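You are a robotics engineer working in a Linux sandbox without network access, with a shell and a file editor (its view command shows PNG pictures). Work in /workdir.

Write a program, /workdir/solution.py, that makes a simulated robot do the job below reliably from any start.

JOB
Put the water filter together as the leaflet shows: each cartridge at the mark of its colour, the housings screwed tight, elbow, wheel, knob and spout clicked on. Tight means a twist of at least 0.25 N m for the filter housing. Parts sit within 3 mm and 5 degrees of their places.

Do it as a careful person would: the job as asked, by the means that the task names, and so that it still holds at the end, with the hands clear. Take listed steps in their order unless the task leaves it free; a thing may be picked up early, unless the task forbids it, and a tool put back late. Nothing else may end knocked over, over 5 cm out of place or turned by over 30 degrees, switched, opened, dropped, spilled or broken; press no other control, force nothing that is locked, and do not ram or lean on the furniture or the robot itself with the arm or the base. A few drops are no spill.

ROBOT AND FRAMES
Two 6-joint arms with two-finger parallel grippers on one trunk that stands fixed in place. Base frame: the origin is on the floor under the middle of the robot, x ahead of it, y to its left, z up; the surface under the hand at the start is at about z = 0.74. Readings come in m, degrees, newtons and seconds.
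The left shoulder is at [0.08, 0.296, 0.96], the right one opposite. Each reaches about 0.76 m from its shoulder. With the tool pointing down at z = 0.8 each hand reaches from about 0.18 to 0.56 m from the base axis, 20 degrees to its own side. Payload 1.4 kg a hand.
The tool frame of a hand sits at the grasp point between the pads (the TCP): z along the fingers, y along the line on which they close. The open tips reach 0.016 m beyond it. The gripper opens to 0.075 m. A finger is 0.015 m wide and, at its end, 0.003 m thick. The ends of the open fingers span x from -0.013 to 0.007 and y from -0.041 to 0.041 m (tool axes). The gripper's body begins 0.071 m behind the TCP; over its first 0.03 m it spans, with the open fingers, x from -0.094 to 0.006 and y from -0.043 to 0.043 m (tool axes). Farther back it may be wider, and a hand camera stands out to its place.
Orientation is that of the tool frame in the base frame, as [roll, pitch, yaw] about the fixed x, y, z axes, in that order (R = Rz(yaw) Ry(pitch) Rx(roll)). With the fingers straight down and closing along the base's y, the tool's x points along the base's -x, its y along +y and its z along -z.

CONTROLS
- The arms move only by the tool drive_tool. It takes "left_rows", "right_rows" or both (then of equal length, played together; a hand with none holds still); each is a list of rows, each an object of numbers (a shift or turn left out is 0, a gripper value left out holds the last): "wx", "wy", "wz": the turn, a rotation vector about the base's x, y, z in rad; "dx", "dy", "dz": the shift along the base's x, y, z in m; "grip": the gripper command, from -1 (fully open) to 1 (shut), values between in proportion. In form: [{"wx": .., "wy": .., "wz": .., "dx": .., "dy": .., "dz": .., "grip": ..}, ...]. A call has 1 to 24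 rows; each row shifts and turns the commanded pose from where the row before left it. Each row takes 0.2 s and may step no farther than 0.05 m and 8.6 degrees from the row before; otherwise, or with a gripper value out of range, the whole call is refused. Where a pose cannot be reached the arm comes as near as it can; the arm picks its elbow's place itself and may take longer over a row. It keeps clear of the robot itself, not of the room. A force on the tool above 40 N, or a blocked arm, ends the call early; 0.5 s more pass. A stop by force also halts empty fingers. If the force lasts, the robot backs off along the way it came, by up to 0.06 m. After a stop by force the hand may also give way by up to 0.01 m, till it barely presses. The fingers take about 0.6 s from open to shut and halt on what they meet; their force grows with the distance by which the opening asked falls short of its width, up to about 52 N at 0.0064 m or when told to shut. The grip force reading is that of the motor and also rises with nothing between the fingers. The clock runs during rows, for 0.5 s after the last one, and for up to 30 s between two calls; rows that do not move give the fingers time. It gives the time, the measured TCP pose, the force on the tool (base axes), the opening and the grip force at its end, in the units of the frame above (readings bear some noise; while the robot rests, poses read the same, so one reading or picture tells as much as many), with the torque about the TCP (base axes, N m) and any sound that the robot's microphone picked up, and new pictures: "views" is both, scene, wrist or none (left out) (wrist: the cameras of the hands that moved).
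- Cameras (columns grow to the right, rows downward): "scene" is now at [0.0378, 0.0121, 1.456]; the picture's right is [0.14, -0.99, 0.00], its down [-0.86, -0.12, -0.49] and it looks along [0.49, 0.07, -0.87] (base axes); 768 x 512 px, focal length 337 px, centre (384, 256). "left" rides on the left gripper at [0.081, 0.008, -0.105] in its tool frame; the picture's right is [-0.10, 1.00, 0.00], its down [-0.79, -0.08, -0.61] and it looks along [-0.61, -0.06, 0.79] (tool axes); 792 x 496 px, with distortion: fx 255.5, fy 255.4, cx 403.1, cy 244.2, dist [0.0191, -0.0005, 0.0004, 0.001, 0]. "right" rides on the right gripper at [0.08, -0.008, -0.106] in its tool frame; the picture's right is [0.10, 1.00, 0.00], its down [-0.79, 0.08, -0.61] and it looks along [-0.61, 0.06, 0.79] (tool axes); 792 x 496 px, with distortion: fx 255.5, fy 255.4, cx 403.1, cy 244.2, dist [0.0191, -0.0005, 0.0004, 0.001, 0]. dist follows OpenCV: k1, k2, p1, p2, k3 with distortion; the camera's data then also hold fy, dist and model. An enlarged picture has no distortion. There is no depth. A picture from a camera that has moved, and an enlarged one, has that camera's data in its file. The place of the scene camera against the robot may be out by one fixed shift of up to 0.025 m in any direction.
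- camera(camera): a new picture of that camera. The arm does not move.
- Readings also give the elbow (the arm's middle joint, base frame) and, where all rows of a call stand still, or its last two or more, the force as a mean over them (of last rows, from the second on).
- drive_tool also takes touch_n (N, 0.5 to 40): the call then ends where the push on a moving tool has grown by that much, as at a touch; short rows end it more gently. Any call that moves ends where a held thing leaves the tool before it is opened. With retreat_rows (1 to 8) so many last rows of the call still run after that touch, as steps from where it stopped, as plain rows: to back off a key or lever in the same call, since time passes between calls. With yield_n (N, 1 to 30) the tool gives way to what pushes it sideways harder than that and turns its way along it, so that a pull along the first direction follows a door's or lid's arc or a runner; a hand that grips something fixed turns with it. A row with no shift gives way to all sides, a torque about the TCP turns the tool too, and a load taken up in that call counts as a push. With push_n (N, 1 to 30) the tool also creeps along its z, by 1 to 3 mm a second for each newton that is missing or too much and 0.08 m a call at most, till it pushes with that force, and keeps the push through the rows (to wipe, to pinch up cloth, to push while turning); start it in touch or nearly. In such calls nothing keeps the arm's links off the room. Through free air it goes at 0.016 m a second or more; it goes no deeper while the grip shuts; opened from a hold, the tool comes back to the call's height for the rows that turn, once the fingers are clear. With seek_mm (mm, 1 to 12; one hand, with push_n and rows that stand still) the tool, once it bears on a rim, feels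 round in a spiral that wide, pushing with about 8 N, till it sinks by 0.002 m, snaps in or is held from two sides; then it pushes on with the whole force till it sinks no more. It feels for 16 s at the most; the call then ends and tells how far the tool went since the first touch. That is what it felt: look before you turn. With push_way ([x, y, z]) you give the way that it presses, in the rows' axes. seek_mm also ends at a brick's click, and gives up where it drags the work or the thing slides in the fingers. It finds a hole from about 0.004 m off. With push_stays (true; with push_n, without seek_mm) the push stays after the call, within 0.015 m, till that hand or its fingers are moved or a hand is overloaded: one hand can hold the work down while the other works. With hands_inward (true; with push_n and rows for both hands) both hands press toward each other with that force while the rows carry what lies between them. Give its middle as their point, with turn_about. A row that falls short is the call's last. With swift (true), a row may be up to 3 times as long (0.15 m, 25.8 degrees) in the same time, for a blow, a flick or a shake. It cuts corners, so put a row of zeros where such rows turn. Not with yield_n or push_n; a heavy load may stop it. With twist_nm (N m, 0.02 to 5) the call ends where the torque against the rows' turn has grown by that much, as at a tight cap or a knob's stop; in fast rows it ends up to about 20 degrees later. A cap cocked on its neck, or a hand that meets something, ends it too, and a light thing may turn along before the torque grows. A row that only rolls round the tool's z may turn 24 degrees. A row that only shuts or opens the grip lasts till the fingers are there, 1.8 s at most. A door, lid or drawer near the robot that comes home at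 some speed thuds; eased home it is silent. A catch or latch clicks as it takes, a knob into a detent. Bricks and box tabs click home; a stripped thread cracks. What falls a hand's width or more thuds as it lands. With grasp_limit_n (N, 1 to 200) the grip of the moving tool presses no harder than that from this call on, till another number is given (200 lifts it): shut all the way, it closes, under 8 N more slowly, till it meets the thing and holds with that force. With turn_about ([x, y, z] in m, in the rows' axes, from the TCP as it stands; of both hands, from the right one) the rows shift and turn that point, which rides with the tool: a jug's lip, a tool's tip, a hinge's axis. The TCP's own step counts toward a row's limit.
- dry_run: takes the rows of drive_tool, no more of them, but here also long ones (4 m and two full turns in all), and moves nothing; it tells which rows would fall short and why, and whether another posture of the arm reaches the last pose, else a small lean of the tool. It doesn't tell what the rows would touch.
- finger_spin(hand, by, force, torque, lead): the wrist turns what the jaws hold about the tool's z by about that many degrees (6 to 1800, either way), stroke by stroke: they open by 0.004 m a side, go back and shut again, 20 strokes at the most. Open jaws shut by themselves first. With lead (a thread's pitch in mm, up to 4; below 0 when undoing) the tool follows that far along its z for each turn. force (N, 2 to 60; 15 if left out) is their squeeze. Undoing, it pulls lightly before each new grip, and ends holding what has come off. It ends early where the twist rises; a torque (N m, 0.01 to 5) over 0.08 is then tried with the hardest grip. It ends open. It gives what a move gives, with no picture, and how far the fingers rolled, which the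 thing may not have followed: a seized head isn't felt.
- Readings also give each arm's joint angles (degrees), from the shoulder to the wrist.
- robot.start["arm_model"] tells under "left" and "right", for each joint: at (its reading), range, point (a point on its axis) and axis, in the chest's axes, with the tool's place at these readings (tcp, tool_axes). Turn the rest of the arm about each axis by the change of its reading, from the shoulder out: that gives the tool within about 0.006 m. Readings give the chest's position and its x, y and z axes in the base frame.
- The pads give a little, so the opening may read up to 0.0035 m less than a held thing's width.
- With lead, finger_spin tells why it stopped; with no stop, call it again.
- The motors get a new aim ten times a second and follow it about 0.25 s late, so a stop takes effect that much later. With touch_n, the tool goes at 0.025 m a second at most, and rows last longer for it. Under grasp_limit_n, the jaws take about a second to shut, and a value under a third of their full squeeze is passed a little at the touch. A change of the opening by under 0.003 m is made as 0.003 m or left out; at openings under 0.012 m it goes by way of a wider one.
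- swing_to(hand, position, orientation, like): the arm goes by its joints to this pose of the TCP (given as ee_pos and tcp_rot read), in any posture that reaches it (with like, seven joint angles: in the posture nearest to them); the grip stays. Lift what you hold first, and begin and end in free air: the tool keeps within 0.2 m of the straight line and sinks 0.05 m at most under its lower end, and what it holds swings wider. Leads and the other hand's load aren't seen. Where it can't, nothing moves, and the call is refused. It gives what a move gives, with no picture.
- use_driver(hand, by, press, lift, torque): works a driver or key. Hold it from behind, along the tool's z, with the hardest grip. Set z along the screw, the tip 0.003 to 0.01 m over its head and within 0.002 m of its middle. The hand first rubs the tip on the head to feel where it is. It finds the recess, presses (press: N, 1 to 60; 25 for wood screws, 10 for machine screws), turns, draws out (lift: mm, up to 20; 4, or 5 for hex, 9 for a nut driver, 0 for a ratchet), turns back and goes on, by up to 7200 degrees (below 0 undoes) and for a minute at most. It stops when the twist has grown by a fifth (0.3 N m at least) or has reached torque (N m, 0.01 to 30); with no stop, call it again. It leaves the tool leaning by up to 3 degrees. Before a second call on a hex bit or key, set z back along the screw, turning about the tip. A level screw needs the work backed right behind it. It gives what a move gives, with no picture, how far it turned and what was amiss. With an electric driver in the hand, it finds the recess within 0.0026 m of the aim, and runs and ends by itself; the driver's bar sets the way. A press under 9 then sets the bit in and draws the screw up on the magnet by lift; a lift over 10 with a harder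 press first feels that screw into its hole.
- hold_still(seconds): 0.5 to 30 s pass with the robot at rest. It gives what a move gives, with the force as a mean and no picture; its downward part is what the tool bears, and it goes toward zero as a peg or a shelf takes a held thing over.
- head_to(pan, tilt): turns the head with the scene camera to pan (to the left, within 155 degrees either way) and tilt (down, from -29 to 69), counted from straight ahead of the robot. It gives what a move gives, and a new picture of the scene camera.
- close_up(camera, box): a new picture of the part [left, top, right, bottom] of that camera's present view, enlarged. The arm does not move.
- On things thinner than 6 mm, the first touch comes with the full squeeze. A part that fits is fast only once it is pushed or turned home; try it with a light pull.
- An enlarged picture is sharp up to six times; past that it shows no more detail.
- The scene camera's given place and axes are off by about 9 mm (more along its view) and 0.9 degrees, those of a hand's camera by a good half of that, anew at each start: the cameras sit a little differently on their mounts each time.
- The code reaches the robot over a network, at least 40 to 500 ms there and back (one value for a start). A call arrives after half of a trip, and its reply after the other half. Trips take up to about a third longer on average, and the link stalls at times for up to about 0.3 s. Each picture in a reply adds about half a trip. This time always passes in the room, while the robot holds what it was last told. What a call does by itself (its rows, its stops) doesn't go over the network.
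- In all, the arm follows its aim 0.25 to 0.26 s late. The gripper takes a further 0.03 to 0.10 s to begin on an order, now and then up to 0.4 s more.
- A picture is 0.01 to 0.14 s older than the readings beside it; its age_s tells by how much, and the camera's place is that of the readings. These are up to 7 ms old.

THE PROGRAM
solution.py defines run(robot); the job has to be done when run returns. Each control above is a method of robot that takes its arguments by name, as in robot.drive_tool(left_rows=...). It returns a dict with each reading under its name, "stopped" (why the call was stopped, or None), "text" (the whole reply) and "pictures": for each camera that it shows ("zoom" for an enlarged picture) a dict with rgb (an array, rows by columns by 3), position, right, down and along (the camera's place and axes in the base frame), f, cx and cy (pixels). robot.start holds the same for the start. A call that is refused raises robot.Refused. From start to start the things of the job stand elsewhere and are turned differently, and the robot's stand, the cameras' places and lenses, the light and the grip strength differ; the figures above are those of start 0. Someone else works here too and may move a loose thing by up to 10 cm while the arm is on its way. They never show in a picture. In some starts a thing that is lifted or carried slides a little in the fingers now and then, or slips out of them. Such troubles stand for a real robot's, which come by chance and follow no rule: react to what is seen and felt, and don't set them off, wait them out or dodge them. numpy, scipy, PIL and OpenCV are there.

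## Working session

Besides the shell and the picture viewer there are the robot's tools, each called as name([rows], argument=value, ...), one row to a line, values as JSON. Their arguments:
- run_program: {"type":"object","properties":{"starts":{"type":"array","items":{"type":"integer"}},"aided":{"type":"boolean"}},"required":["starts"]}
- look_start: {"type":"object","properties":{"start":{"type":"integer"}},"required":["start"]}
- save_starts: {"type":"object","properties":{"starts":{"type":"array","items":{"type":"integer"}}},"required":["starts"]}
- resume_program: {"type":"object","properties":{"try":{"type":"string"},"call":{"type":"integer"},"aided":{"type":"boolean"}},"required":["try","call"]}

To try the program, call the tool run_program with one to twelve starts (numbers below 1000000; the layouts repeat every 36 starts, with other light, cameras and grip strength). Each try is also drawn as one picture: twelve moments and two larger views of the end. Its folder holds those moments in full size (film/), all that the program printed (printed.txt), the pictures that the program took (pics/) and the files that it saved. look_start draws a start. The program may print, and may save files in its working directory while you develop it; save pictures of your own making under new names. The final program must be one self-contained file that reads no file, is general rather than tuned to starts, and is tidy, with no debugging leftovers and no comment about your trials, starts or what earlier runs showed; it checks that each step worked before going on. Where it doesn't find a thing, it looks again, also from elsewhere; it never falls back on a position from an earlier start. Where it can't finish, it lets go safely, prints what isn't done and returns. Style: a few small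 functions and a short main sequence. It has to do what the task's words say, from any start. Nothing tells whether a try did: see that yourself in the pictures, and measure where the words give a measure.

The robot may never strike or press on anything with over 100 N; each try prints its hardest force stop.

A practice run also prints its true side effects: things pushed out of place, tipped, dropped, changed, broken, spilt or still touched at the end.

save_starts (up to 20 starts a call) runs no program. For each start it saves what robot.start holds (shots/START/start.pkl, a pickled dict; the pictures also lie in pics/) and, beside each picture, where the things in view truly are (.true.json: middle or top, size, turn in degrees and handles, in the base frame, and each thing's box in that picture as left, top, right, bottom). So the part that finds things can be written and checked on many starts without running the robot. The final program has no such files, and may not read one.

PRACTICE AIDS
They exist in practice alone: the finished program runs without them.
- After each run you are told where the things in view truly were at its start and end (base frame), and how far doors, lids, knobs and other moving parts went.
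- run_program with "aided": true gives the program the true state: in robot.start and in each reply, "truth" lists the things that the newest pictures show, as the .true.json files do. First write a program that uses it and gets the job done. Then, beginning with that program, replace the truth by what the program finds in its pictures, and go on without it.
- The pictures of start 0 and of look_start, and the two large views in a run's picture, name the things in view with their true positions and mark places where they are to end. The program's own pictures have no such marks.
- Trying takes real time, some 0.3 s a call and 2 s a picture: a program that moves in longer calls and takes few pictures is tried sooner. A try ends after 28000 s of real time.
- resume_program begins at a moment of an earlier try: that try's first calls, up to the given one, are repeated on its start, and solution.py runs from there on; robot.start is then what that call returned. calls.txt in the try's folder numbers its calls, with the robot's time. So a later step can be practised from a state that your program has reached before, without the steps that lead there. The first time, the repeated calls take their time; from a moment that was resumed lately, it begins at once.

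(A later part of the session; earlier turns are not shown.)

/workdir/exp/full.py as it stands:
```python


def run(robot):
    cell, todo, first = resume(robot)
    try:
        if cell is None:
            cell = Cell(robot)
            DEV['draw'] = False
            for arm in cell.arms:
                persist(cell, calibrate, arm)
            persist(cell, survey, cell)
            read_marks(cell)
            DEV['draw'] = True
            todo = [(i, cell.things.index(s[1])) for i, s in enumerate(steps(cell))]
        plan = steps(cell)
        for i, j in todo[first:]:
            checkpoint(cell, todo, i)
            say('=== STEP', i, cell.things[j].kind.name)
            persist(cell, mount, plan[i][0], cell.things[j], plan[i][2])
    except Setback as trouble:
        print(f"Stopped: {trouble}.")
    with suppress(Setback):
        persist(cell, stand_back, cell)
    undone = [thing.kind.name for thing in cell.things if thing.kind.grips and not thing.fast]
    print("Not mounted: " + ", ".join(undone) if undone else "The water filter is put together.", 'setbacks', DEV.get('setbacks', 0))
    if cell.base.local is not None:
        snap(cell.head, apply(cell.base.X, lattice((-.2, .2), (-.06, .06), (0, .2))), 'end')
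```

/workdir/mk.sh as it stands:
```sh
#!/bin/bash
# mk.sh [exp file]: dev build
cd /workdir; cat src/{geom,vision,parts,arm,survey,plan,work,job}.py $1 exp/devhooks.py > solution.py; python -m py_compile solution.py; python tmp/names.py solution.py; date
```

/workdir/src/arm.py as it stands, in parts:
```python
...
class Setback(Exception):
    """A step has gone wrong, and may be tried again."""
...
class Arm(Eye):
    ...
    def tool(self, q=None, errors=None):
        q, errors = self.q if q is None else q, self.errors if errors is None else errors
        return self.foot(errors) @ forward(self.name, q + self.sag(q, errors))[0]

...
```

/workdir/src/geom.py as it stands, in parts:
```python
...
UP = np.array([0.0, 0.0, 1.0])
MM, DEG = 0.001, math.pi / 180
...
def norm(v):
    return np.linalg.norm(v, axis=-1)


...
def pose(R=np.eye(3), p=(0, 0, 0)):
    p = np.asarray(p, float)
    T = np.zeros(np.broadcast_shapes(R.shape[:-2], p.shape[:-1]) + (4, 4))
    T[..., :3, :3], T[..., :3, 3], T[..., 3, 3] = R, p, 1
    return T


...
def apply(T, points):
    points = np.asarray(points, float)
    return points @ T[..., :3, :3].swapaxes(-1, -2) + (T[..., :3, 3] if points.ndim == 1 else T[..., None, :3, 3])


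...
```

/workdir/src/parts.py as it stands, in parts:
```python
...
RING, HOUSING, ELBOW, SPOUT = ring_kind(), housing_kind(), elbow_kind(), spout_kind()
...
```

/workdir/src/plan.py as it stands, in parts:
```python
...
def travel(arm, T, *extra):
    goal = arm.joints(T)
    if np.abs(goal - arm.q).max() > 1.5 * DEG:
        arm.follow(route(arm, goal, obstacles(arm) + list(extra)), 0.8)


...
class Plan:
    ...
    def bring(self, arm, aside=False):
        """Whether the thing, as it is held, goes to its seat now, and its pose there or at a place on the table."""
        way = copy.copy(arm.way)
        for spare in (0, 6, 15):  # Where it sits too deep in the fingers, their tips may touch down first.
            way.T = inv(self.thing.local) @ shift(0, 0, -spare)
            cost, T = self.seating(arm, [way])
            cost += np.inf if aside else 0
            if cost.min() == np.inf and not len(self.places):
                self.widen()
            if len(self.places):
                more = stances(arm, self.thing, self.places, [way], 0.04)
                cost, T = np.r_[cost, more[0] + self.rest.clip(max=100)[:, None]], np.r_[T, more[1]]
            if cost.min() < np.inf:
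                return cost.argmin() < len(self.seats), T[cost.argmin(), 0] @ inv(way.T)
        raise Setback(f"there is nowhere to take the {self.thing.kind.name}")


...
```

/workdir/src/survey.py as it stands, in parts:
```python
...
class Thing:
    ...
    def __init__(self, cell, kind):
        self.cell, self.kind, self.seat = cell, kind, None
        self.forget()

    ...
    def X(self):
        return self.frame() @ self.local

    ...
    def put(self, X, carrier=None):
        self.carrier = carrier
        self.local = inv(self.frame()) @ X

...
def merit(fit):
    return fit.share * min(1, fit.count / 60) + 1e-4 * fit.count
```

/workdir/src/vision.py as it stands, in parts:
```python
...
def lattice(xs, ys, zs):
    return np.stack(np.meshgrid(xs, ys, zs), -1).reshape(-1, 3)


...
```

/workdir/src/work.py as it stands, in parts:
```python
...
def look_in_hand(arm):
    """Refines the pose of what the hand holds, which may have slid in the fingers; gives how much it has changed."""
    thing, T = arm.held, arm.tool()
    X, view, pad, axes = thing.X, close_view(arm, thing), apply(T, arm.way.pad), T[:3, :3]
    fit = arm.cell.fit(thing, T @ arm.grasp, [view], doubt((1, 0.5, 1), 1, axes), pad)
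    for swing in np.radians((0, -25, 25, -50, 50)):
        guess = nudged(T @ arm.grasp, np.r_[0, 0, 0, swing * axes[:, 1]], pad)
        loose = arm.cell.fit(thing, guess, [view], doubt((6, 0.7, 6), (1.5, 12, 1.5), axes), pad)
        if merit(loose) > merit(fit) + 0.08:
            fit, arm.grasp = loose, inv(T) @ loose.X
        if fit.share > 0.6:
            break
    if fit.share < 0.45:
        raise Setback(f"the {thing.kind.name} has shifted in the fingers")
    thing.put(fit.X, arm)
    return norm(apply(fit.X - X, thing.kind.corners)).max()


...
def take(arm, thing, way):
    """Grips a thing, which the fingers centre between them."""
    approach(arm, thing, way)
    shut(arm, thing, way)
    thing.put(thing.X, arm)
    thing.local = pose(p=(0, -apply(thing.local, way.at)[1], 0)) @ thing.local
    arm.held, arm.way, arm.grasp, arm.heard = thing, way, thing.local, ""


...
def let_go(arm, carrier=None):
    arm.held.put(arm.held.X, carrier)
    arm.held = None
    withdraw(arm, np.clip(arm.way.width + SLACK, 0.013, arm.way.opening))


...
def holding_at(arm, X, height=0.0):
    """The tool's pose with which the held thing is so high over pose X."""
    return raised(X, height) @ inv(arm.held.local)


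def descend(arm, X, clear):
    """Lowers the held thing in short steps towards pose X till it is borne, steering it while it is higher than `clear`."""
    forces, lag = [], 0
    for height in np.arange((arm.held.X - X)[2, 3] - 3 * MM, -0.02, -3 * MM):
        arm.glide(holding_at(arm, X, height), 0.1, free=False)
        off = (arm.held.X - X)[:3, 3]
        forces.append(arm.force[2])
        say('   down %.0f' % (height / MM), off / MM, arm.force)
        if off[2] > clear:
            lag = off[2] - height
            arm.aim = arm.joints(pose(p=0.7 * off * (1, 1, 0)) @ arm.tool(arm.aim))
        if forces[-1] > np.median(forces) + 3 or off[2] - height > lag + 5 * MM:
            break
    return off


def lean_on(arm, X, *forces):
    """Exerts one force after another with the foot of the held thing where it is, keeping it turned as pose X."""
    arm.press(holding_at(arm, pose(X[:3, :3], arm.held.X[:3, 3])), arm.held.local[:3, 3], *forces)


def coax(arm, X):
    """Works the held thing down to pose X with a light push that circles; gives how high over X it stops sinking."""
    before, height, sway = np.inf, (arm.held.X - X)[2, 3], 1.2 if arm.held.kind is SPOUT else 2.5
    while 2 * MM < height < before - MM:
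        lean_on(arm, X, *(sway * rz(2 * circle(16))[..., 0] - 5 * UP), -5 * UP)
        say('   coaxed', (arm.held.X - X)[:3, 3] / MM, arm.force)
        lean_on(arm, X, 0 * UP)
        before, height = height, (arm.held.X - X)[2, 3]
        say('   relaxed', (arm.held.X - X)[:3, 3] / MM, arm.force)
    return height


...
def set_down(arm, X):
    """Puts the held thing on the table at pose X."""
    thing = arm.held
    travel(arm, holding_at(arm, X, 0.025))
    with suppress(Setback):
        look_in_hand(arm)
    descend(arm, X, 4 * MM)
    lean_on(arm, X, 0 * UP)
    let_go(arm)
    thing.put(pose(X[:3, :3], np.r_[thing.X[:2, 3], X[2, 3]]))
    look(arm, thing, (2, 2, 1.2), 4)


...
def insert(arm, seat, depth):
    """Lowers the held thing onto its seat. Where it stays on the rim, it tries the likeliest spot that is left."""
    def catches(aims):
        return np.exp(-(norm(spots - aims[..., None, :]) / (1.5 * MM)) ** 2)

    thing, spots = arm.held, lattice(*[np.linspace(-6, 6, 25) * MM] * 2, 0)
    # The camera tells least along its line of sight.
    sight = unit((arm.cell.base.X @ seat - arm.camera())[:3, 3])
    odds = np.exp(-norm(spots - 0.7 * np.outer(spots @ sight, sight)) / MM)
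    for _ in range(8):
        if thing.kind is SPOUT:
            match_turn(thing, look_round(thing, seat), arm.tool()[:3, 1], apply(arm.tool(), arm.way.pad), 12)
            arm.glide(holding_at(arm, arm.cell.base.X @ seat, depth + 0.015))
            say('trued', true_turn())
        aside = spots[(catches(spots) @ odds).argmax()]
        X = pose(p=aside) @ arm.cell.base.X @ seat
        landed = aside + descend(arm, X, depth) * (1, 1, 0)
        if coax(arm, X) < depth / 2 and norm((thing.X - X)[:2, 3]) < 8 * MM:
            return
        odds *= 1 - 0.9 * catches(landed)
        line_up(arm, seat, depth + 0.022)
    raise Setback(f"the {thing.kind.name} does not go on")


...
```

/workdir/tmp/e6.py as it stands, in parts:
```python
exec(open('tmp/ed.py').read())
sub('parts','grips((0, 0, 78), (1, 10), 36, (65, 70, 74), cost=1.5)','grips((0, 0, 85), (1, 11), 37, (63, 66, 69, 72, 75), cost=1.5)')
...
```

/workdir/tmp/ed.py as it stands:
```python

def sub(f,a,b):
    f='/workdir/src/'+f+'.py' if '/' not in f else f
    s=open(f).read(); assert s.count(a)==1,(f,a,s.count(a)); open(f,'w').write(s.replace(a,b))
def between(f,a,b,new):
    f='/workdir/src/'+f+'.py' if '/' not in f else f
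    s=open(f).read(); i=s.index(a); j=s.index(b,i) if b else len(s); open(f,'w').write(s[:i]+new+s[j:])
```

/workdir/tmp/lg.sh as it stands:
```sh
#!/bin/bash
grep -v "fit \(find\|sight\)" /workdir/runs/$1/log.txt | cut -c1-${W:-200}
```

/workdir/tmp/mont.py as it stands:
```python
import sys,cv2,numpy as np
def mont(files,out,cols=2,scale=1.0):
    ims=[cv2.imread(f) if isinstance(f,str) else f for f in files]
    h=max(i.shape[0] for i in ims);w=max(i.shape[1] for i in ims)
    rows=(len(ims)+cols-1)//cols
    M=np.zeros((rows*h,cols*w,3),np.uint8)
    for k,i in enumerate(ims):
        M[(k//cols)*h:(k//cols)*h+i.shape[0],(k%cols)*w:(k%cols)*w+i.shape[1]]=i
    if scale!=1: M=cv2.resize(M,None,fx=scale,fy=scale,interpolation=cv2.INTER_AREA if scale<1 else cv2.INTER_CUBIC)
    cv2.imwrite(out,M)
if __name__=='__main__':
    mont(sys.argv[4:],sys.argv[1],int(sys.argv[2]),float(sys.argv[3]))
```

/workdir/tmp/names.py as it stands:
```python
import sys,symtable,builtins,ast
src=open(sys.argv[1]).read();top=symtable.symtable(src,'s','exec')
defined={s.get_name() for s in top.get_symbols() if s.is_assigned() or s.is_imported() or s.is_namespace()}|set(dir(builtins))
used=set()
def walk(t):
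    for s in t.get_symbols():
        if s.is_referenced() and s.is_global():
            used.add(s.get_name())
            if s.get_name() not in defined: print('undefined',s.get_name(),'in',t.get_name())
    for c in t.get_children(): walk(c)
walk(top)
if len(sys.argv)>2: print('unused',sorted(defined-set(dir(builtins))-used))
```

```bash
cd /workdir && W=170 tmp/lg.sh 033_start249 | sed "s/'elbow': ([-0-9., ]*), //" | grep -v "strayed\|   down" | sed -n '/press grip/,$p' | head -70
```

```text
[156 269s] press grip left h-14 l58 [ 0.  0. 54.]
[160 285s]   fit look spout share 0.82 n 131 at [602.81 179.25 775.4 ] step [ 1.92 -1.26  0.39] [-0.94  0.33  0.39] sd [2.06 0.65 0.75]
[162 288s]   fit look spout share 0.76 n 140 at [603.03 179.01 776.05] step [ 0.21 -0.23  0.66] [0.04 0.21 0.11] sd [1.29 0.45 0.33]
[164 291s] gripped spout 16.799999999999997 err [-1.17 -0.17  0.12]
[165 291s]   fit look_at_base base share 0.99 n 85 at [622.52  19.06 740.01] step [-0.02  0.02  0.  ] [-0.  0.  0.] sd [0.45 0.19 0.1 ]
[166 291s]   fit look_at_base base share 0.82 n 107 at [622.18  17.76 740.08] step [-0.2  -1.31  0.18] [ 0.02  0.1  -0.03] sd [0.69 0.16 0.17]
[167 291s]   fit look_in_hand spout share 0.68 n 84 at [602.91 178.74 776.78] step [-0.08 -0.01  0.72] [-0.11 -0.01 -0.07] sd [0.88 0.28 0.3 ]
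[167 291s]   fit look_in_hand spout share 0.77 n 91 at [594.37 180.56 778.95] step [ 2.49 -0.23  1.09] [ 2.02 11.76 -0.21] sd [1.97 0.55 0.4 ]
[167 291s] taken again -5.539328696246621 TRUE {'spout': (-6.0, 3)}
[177 322s]   fit look_at_base base share 0.98 n 84 at [622.58  19.08 740.01] step [0.32 1.32 0.  ] [-0.    0.    0.03] sd [0.47 0.19 0.1 ]
[178 322s]   fit look_at_base base share 0.00 n 0 at [622.58  19.08 740.01] step [-0.  0.  0.] [-0.  0. -0.] sd [1.3 1.3 1.3]
[179 322s] match_turn best 8.0 [(0.48, 79, 8.3, 0.9), (0.5, 143, 8.1, 0.96), (0.46, 63, 6.9, 0.52), (0.41, 58, 6.3, 0.65)] TRUE {'spout': (-6.0, 3)}
[179 322s] sight_spout -5.5667689942330645 TRUE {'spout': (-6.0, 3)}
[180 334s] set straight -0.25199851105723176 TRUE {'spout': (0.0, 4)}
[181 336s] press 7.0 off [-0.96  0.92 -0.08] tilt [ 0.54  0.19 -0.11] F [-3.   0.7  7.7] M [ 0.05  0.24 -0.01] w 16.8
[182 338s] press 8.5 off [-0.7   1.12 -0.57] tilt [ 0.64  0.03 -0.04] F [-2.5  0.5  8.3] M [0.05 0.3  0.01] w 16.8
[183 339s] press 10.0 off [ 0.62  0.6  -1.15] tilt [0.54 0.13 0.07] F [-5.2  1.5 12.8] M [0.11 0.32 0.03] w 16.8
[184 340s] press 11.5 off [-1.39  0.6  -1.05] tilt [0.54 0.06 0.06] F [-6.   0.4 12.3] M [0.06 0.25 0.01] w 16.8
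[185 341s] press 13.0 off [-2.35 -0.22 -1.31] tilt [ 0.14  0.13 -0.13] F [-6.4  1.1 13.3] M [ 0.1   0.29 -0.03] w 16.8
[186 342s] press 14.5 off [ 0.95 -1.23 -1.09] tilt [ 0.14 -0.02  0.35] F [-4.6  0.3 11.5] M [0.03 0.24 0.  ] w 16.8
[187 343s] press 16.0 off [-5.16 -2.45 -1.41] tilt [-0.15  0.44 -0.38] F [-5.6  5.7 14. ] M [ 0.21  0.19 -0.02] w 16.8
[188 344s] press 17.5 off [-5.87 -2.4  -2.02] tilt [-0.06  0.56 -0.46] F [-5.8  7.  14.8] M [ 0.29  0.26 -0.02] w 16.8
[189 346s] press 19.0 off [-6.13 -1.86 -3.06] tilt [ 0.24  0.59 -0.65] F [-6.2  7.1 14.8] M [0.31 0.22 0.01] w 16.8
[190 347s] press 20.5 off [-6.57 -1.8  -3.57] tilt [ 0.34  0.75 -0.62] F [-9.5  8.  15.6] M [0.24 0.16 0.09] w 16.8
[191 348s]   !! drive_tool stopped in row 1 (left hand): the arm was blocked; the commanded pose is now the measured one {}
[191 348s] press 22.0 off [-3.08 -6.26  2.93] tilt [-1.45  0.29  0.18] F [0.4 1.1 0.3] M [ 0.01 -0.12 -0.01] w 16.8
[192 352s]   !! drive_tool stopped in row 12 (left hand): the arm was blocked; the commanded pose is now the measured one {}
[192 352s] press 23.5 off [-3.51 -8.68  3.73] tilt [-1.74  0.44 -0.29] F [-0.3  0.5 -0.1] M [ 0.01 -0.14  0.02] w 16.8
[193 356s] press 25.0 off [-7.88 -4.34 -5.15] tilt [ 0.56  0.98 -1.58] F [-13.4  11.5  20.6] M [ 0.37 -0.14  0.02] w 16.8
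[194 357s] press 26.5 off [-8.23 -3.97 -5.94] tilt [ 0.56  1.01 -1.68] F [-15.6  11.4  22.9] M [ 0.37 -0.17  0.05] w 16.8
[195 358s] press 28.0 off [-8.31 -4.07 -6.32] tilt [ 0.45  1.1  -1.66] F [-17.1  11.8  23.8] M [ 0.35 -0.21  0.11] w 16.9
[196 359s] press 29.5 off [-8.7  -3.35 -9.33] tilt [ 0.85  1.08 -1.76] F [-17.   14.1  25.6] M [ 0.38 -0.19  0.08] w 16.9
[197 360s]   !! drive_tool stopped in row 1 (left hand): the arm was blocked; the commanded pose is now the measured one {}
[197 360s] press 31.0 off [-4.3  -9.02  3.54] tilt [-1.83  0.19 -0.53] F [-3.5  2.7  1.8] M [ 0.06 -0.06  0.06] w 16.8
[199 363s] relaxed off [-3.77 -9.04  1.56] tilt [-0.84  0.9  -0.91] F [-7.2  1.3  2.6] M [ 0.02 -0.18  0.03] w 16.8
[201 368s] SETBACK Setback('the spout does not sit fast') ['persist', 'mount', 'plug']
[210 378s] shifted spout block [-4.8  -1.09 -0.64]
[222 378s] shifted spout [ 1.45 -2.87  1.29]
[232 409s]   fit look_at_base base share 0.98 n 116 at [622.88  19.01 740.  ] step [ 0.58 -0.04  0.  ] [ 0.   0.  -0.1] sd [0.39 0.16 0.1 ]
[233 409s]   fit look_at_base base share 0.00 n 0 at [622.88  19.01 740.  ] step [0. 0. 0.] [ 0. -0.  0.] sd [1.3 1.3 1.3]
[234 409s] match_turn best 2.0 [(0.84, 109, 1.8, 0.79), (0.73, 137, 1.1, 0.54), (0.7, 105, 1.2, 0.33), (0.88, 122, 1.0, 0.33)] TRUE {'spout': (4.0, 
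[234 409s] sight_spout 4.54812279759241 TRUE {'spout': (4.0, 4)}
[234 409s] press grip left h-9 l58 [ 0.  0. 54.]
[238 426s]   fit look spout share 0.90 n 145 at [603.3  179.02 775.58] step [ 1.79 -1.45  0.58] [ 1.57  0.07 -0.75] sd [2.16 0.51 0.79]
[240 429s]   fit look spout share 0.85 n 150 at [603.55 181.11 775.75] step [0.25 2.09 0.16] [0.28 0.37 0.49] sd [1.29 0.31 0.34]
[244 435s] gripped spout 16.9 err [ 0.44 -0.12  0.38]
[245 435s]   fit look_at_base base share 0.94 n 70 at [622.86  19.01 740.  ] step [-0.05 -0.    0.  ] [-0.    0.    0.01] sd [0.54 0.24 0.1 ]
[246 435s]   fit look_at_base base share 0.77 n 112 at [623.17  20.05 740.1 ] step [0.08 0.96 0.36] [0.09 0.04 0.09] sd [0.85 0.16 0.19]
[247 435s]   fit look_in_hand spout share 0.79 n 86 at [603.59 181.49 775.67] step [-0.1  -0.   -0.09] [ 0.56 -0.17  0.26] sd [0.93 0.25 0.33]
[247 435s]   fit look_in_hand spout share 0.58 n 101 at [593.54 183.28 778.5 ] step [ 1.23 -0.1   0.91] [ 2.64 12.2   0.23] sd [1.94 0.39 0.43]
[247 435s] taken again 4.537065827138323 TRUE {'spout': (4.0, 4)}
[257 465s]   fit look_at_base base share 0.96 n 71 at [622.87  19.02 740.  ] step [-0.04 -1.   -0.  ] [ 0.    0.   -0.09] sd [0.53 0.24 0.1 ]
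[258 465s]   fit look_at_base base share 0.00 n 0 at [622.87  19.02 740.  ] step [0. 0. 0.] [-0.  0.  0.] sd [1.3 1.3 1.3]
[259 465s] match_turn best -2.0 [(0.54, 35, -0.9, 1.09), (0.79, 75, -1.9, 0.71), (0.86, 42, -1.5, 0.99), (0.8, 50, -0.7, 0.47)] TRUE {'spout': (4.0,
[259 465s] sight_spout 2.9936716208032292 TRUE {'spout': (4.0, 4)}
[260 474s] set straight 0.20569302492505612 TRUE {'spout': (2.0, 1)}
[261 476s] press 7.0 off [ 0.92 -0.13 -2.34] tilt [-0.2  -0.25 -0.13] F [-0.1 -0.4  6.8] M [-0.04  0.   -0.04] w 16.9
[262 478s] press 8.5 off [ 1.02  0.36 -2.73] tilt [-0.11 -0.36 -0.06] F [1.1 0.2 5.8] M [ 0.   -0.1  -0.01] w 16.9
[263 479s] press 10.0 off [ 1.85  0.29 -3.84] tilt [ 0.1  -0.27  0.07] F [0.2 0.  8.5] M [ 0.01 -0.03  0.01] w 16.9
[264 480s] press 11.5 off [ 0.65  0.81 -4.05] tilt [ 0.19 -0.28 -0.03] F [-1.  -0.6  9.5] M [ 0.04 -0.02 -0.01] w 16.9
[265 481s] press 13.0 off [ 1.15  0.54 -4.05] tilt [ 0.2  -0.28 -0.03] F [-1.7  0.4 11. ] M [0.04 0.09 0.01] w 16.9
[266 482s] press 14.5 off [ 2.61 -0.45 -3.71] tilt [-0.11 -0.41  0.23] F [-1.1  0.  11.2] M [0.   0.06 0.01] w 16.9
[267 483s] press 16.0 off [ 2.41 -0.84 -3.99] tilt [-0.31 -0.39  0.22] F [-5.4  1.  13.6] M [0.05 0.14 0.  ] w 16.9
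[268 484s] press 17.5 off [ 0.67 -0.36 -4.22] tilt [-0.11 -0.36  0.04] F [-7.5  1.5 14.5] M [0.07 0.15 0.01] w 16.9
[269 485s] press 19.0 off [-0.23 -0.39 -4.11] tilt [-0.21 -0.36  0.04] F [-7.6  2.3 14.6] M [0.09 0.2  0.01] w 16.9
[270 486s] press 20.5 off [ 2.07 -1.36 -4.67] tilt [-0.41 -0.44  0.21] F [-9.2  1.3 16.4] M [ 0.03  0.22 -0.01] w 16.9
[271 487s] press 22.0 off [-2.76 -1.68 -4.9 ] tilt [-0.58  0.02 -0.37] F [-9.2  2.9 16.5] M [0.21 0.19 0.02] w 16.9
[272 488s]   !! drive_tool None {'heard': 'snap'}
[272 488s] press 23.5 off [-2.81 -1.58 -5.77] tilt [-0.69 -0.02 -0.28] F [-9.4  3.8 17.2] M [0.16 0.14 0.  ] w 16.9
[274 492s] relaxed off [-0.76 -3.18 -1.01] tilt [-1.5  -0.25  0.04] F [-1.8  1.3  0.4] M [ 0.   -0.34 -0.02] w 16.9
```

```bash
cd /workdir && cat > tmp/e7.py <<'EOF'
exec(open('tmp/ed.py').read())
sub('work','''        if merit(loose) > merit(fit) + 0.08:''','''        if merit(loose) > merit(fit) + (0.2 if thing.kind is SPOUT else 0.08):''')
sub('work','''            break
    return off
''','''            break
''')
sub('work','''        landed = aside + descend(arm, X, depth) * (1, 1, 0)
''','''        descend(arm, X, depth)
''')
sub('work','catches(landed)','catches(aside)')
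sub('work','''apply(arm.tool(), arm.way.pad), 12)''','''apply(arm.tool(), arm.way.pad), 20)''')
sub('work','''    for _ in range(8):
        if thing.kind is SPOUT:''','''    for _ in range(10):
        if thing.kind is SPOUT:''')
sub('work','''    thing.put(thing.X, arm)
    thing.local = pose(p=(0''','''    thing.origin = thing.X
    thing.put(thing.X, arm)
    thing.local = pose(p=(0''')
sub('survey','self.cell, self.kind, self.seat = cell, kind, None','self.cell, self.kind, self.seat, self.origin = cell, kind, None, None')
sub('plan','''        raise Setback(f"there is nowhere to take the {self.thing.kind.name}")
''','''        return False, self.thing.origin
''')
sub('plan','''and its pose there or at a place on the table."""''','''and its pose there, on the table or where it came from."""''')
sub('work','''    """Puts the held thing on the table at pose X."""
    thing = arm.held
    travel(arm, holding_at(arm, X, 0.025))
''','''    """Puts the held thing down at pose X."""
    thing = arm.held
    travel(arm, holding_at(arm, X, 0.045 if thing.kind is SPOUT else 0.025))
''')
sub('work','''    lean_on(arm, X, 0 * UP)
    let_go(arm)
''','''    lean_on(arm, X, 0 * UP)
    if (thing.X - X)[2, 3] > 0.015:
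        raise Setback(f"something is in the way of the {thing.kind.name}")
    let_go(arm)
''')
EOF
python tmp/e7.py && python - <<'EOF'
exec(open('/workdir/tmp/dev.py').read())
def catches(aims): return np.exp(-(norm(spots - aims[..., None, :]) / (1.5 * MM)) ** 2)
spots = lattice(*[np.linspace(-6, 6, 25) * MM] * 2, 0)
for el in (20,45,80):
  sight=np.array([math.cos(el*DEG),0,-math.sin(el*DEG)])
  odds = np.exp(-norm(spots - 0.7 * np.outer(spots @ sight, sight)) / MM);o=[]
  for _ in range(10):
    a=spots[(catches(spots) @ odds).argmax()];odds*=1-0.9*catches(a);o.append((a[:2]/MM).round(1).tolist())
  print(el,o)
EOF
./mk.sh exp/full.py; cp -r src src_bak6
```

```text
20 [[0.0, 0.0], [-2.0, 0.0], [2.0, 0.0], [0.0, 0.0], [-3.5, 0.0], [3.5, 0.0], [-0.5, -1.5], [0.5, 2.0], [2.5, -1.5], [-2.5, 1.5]]
45 [[0.0, 0.0], [-0.5, 0.0], [1.5, 0.0], [-2.0, 0.0], [1.0, 1.5], [0.5, -2.0], [3.0, -0.5], [-2.0, 1.5], [-2.0, -1.5], [3.0, 1.5]]
80 [[0.0, 0.0], [0.0, 0.0], [-1.0, 0.5], [1.5, -0.5], [-0.5, -2.0], [0.5, 2.0], [-2.5, -0.5], [2.5, 1.0], [-1.5, 2.0], [1.5, -2.0]]
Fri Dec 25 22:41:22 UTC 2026
```

```bash
cd /workdir && python - <<'EOF'
exec(open('tmp/ed.py').read())
sub('work','np.outer(spots @ sight, sight)) / MM)','np.outer(spots @ sight, sight)) / (1.4 * MM))')
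EOF
./mk.sh exp/full.py
```

```text
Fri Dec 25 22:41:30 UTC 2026
```

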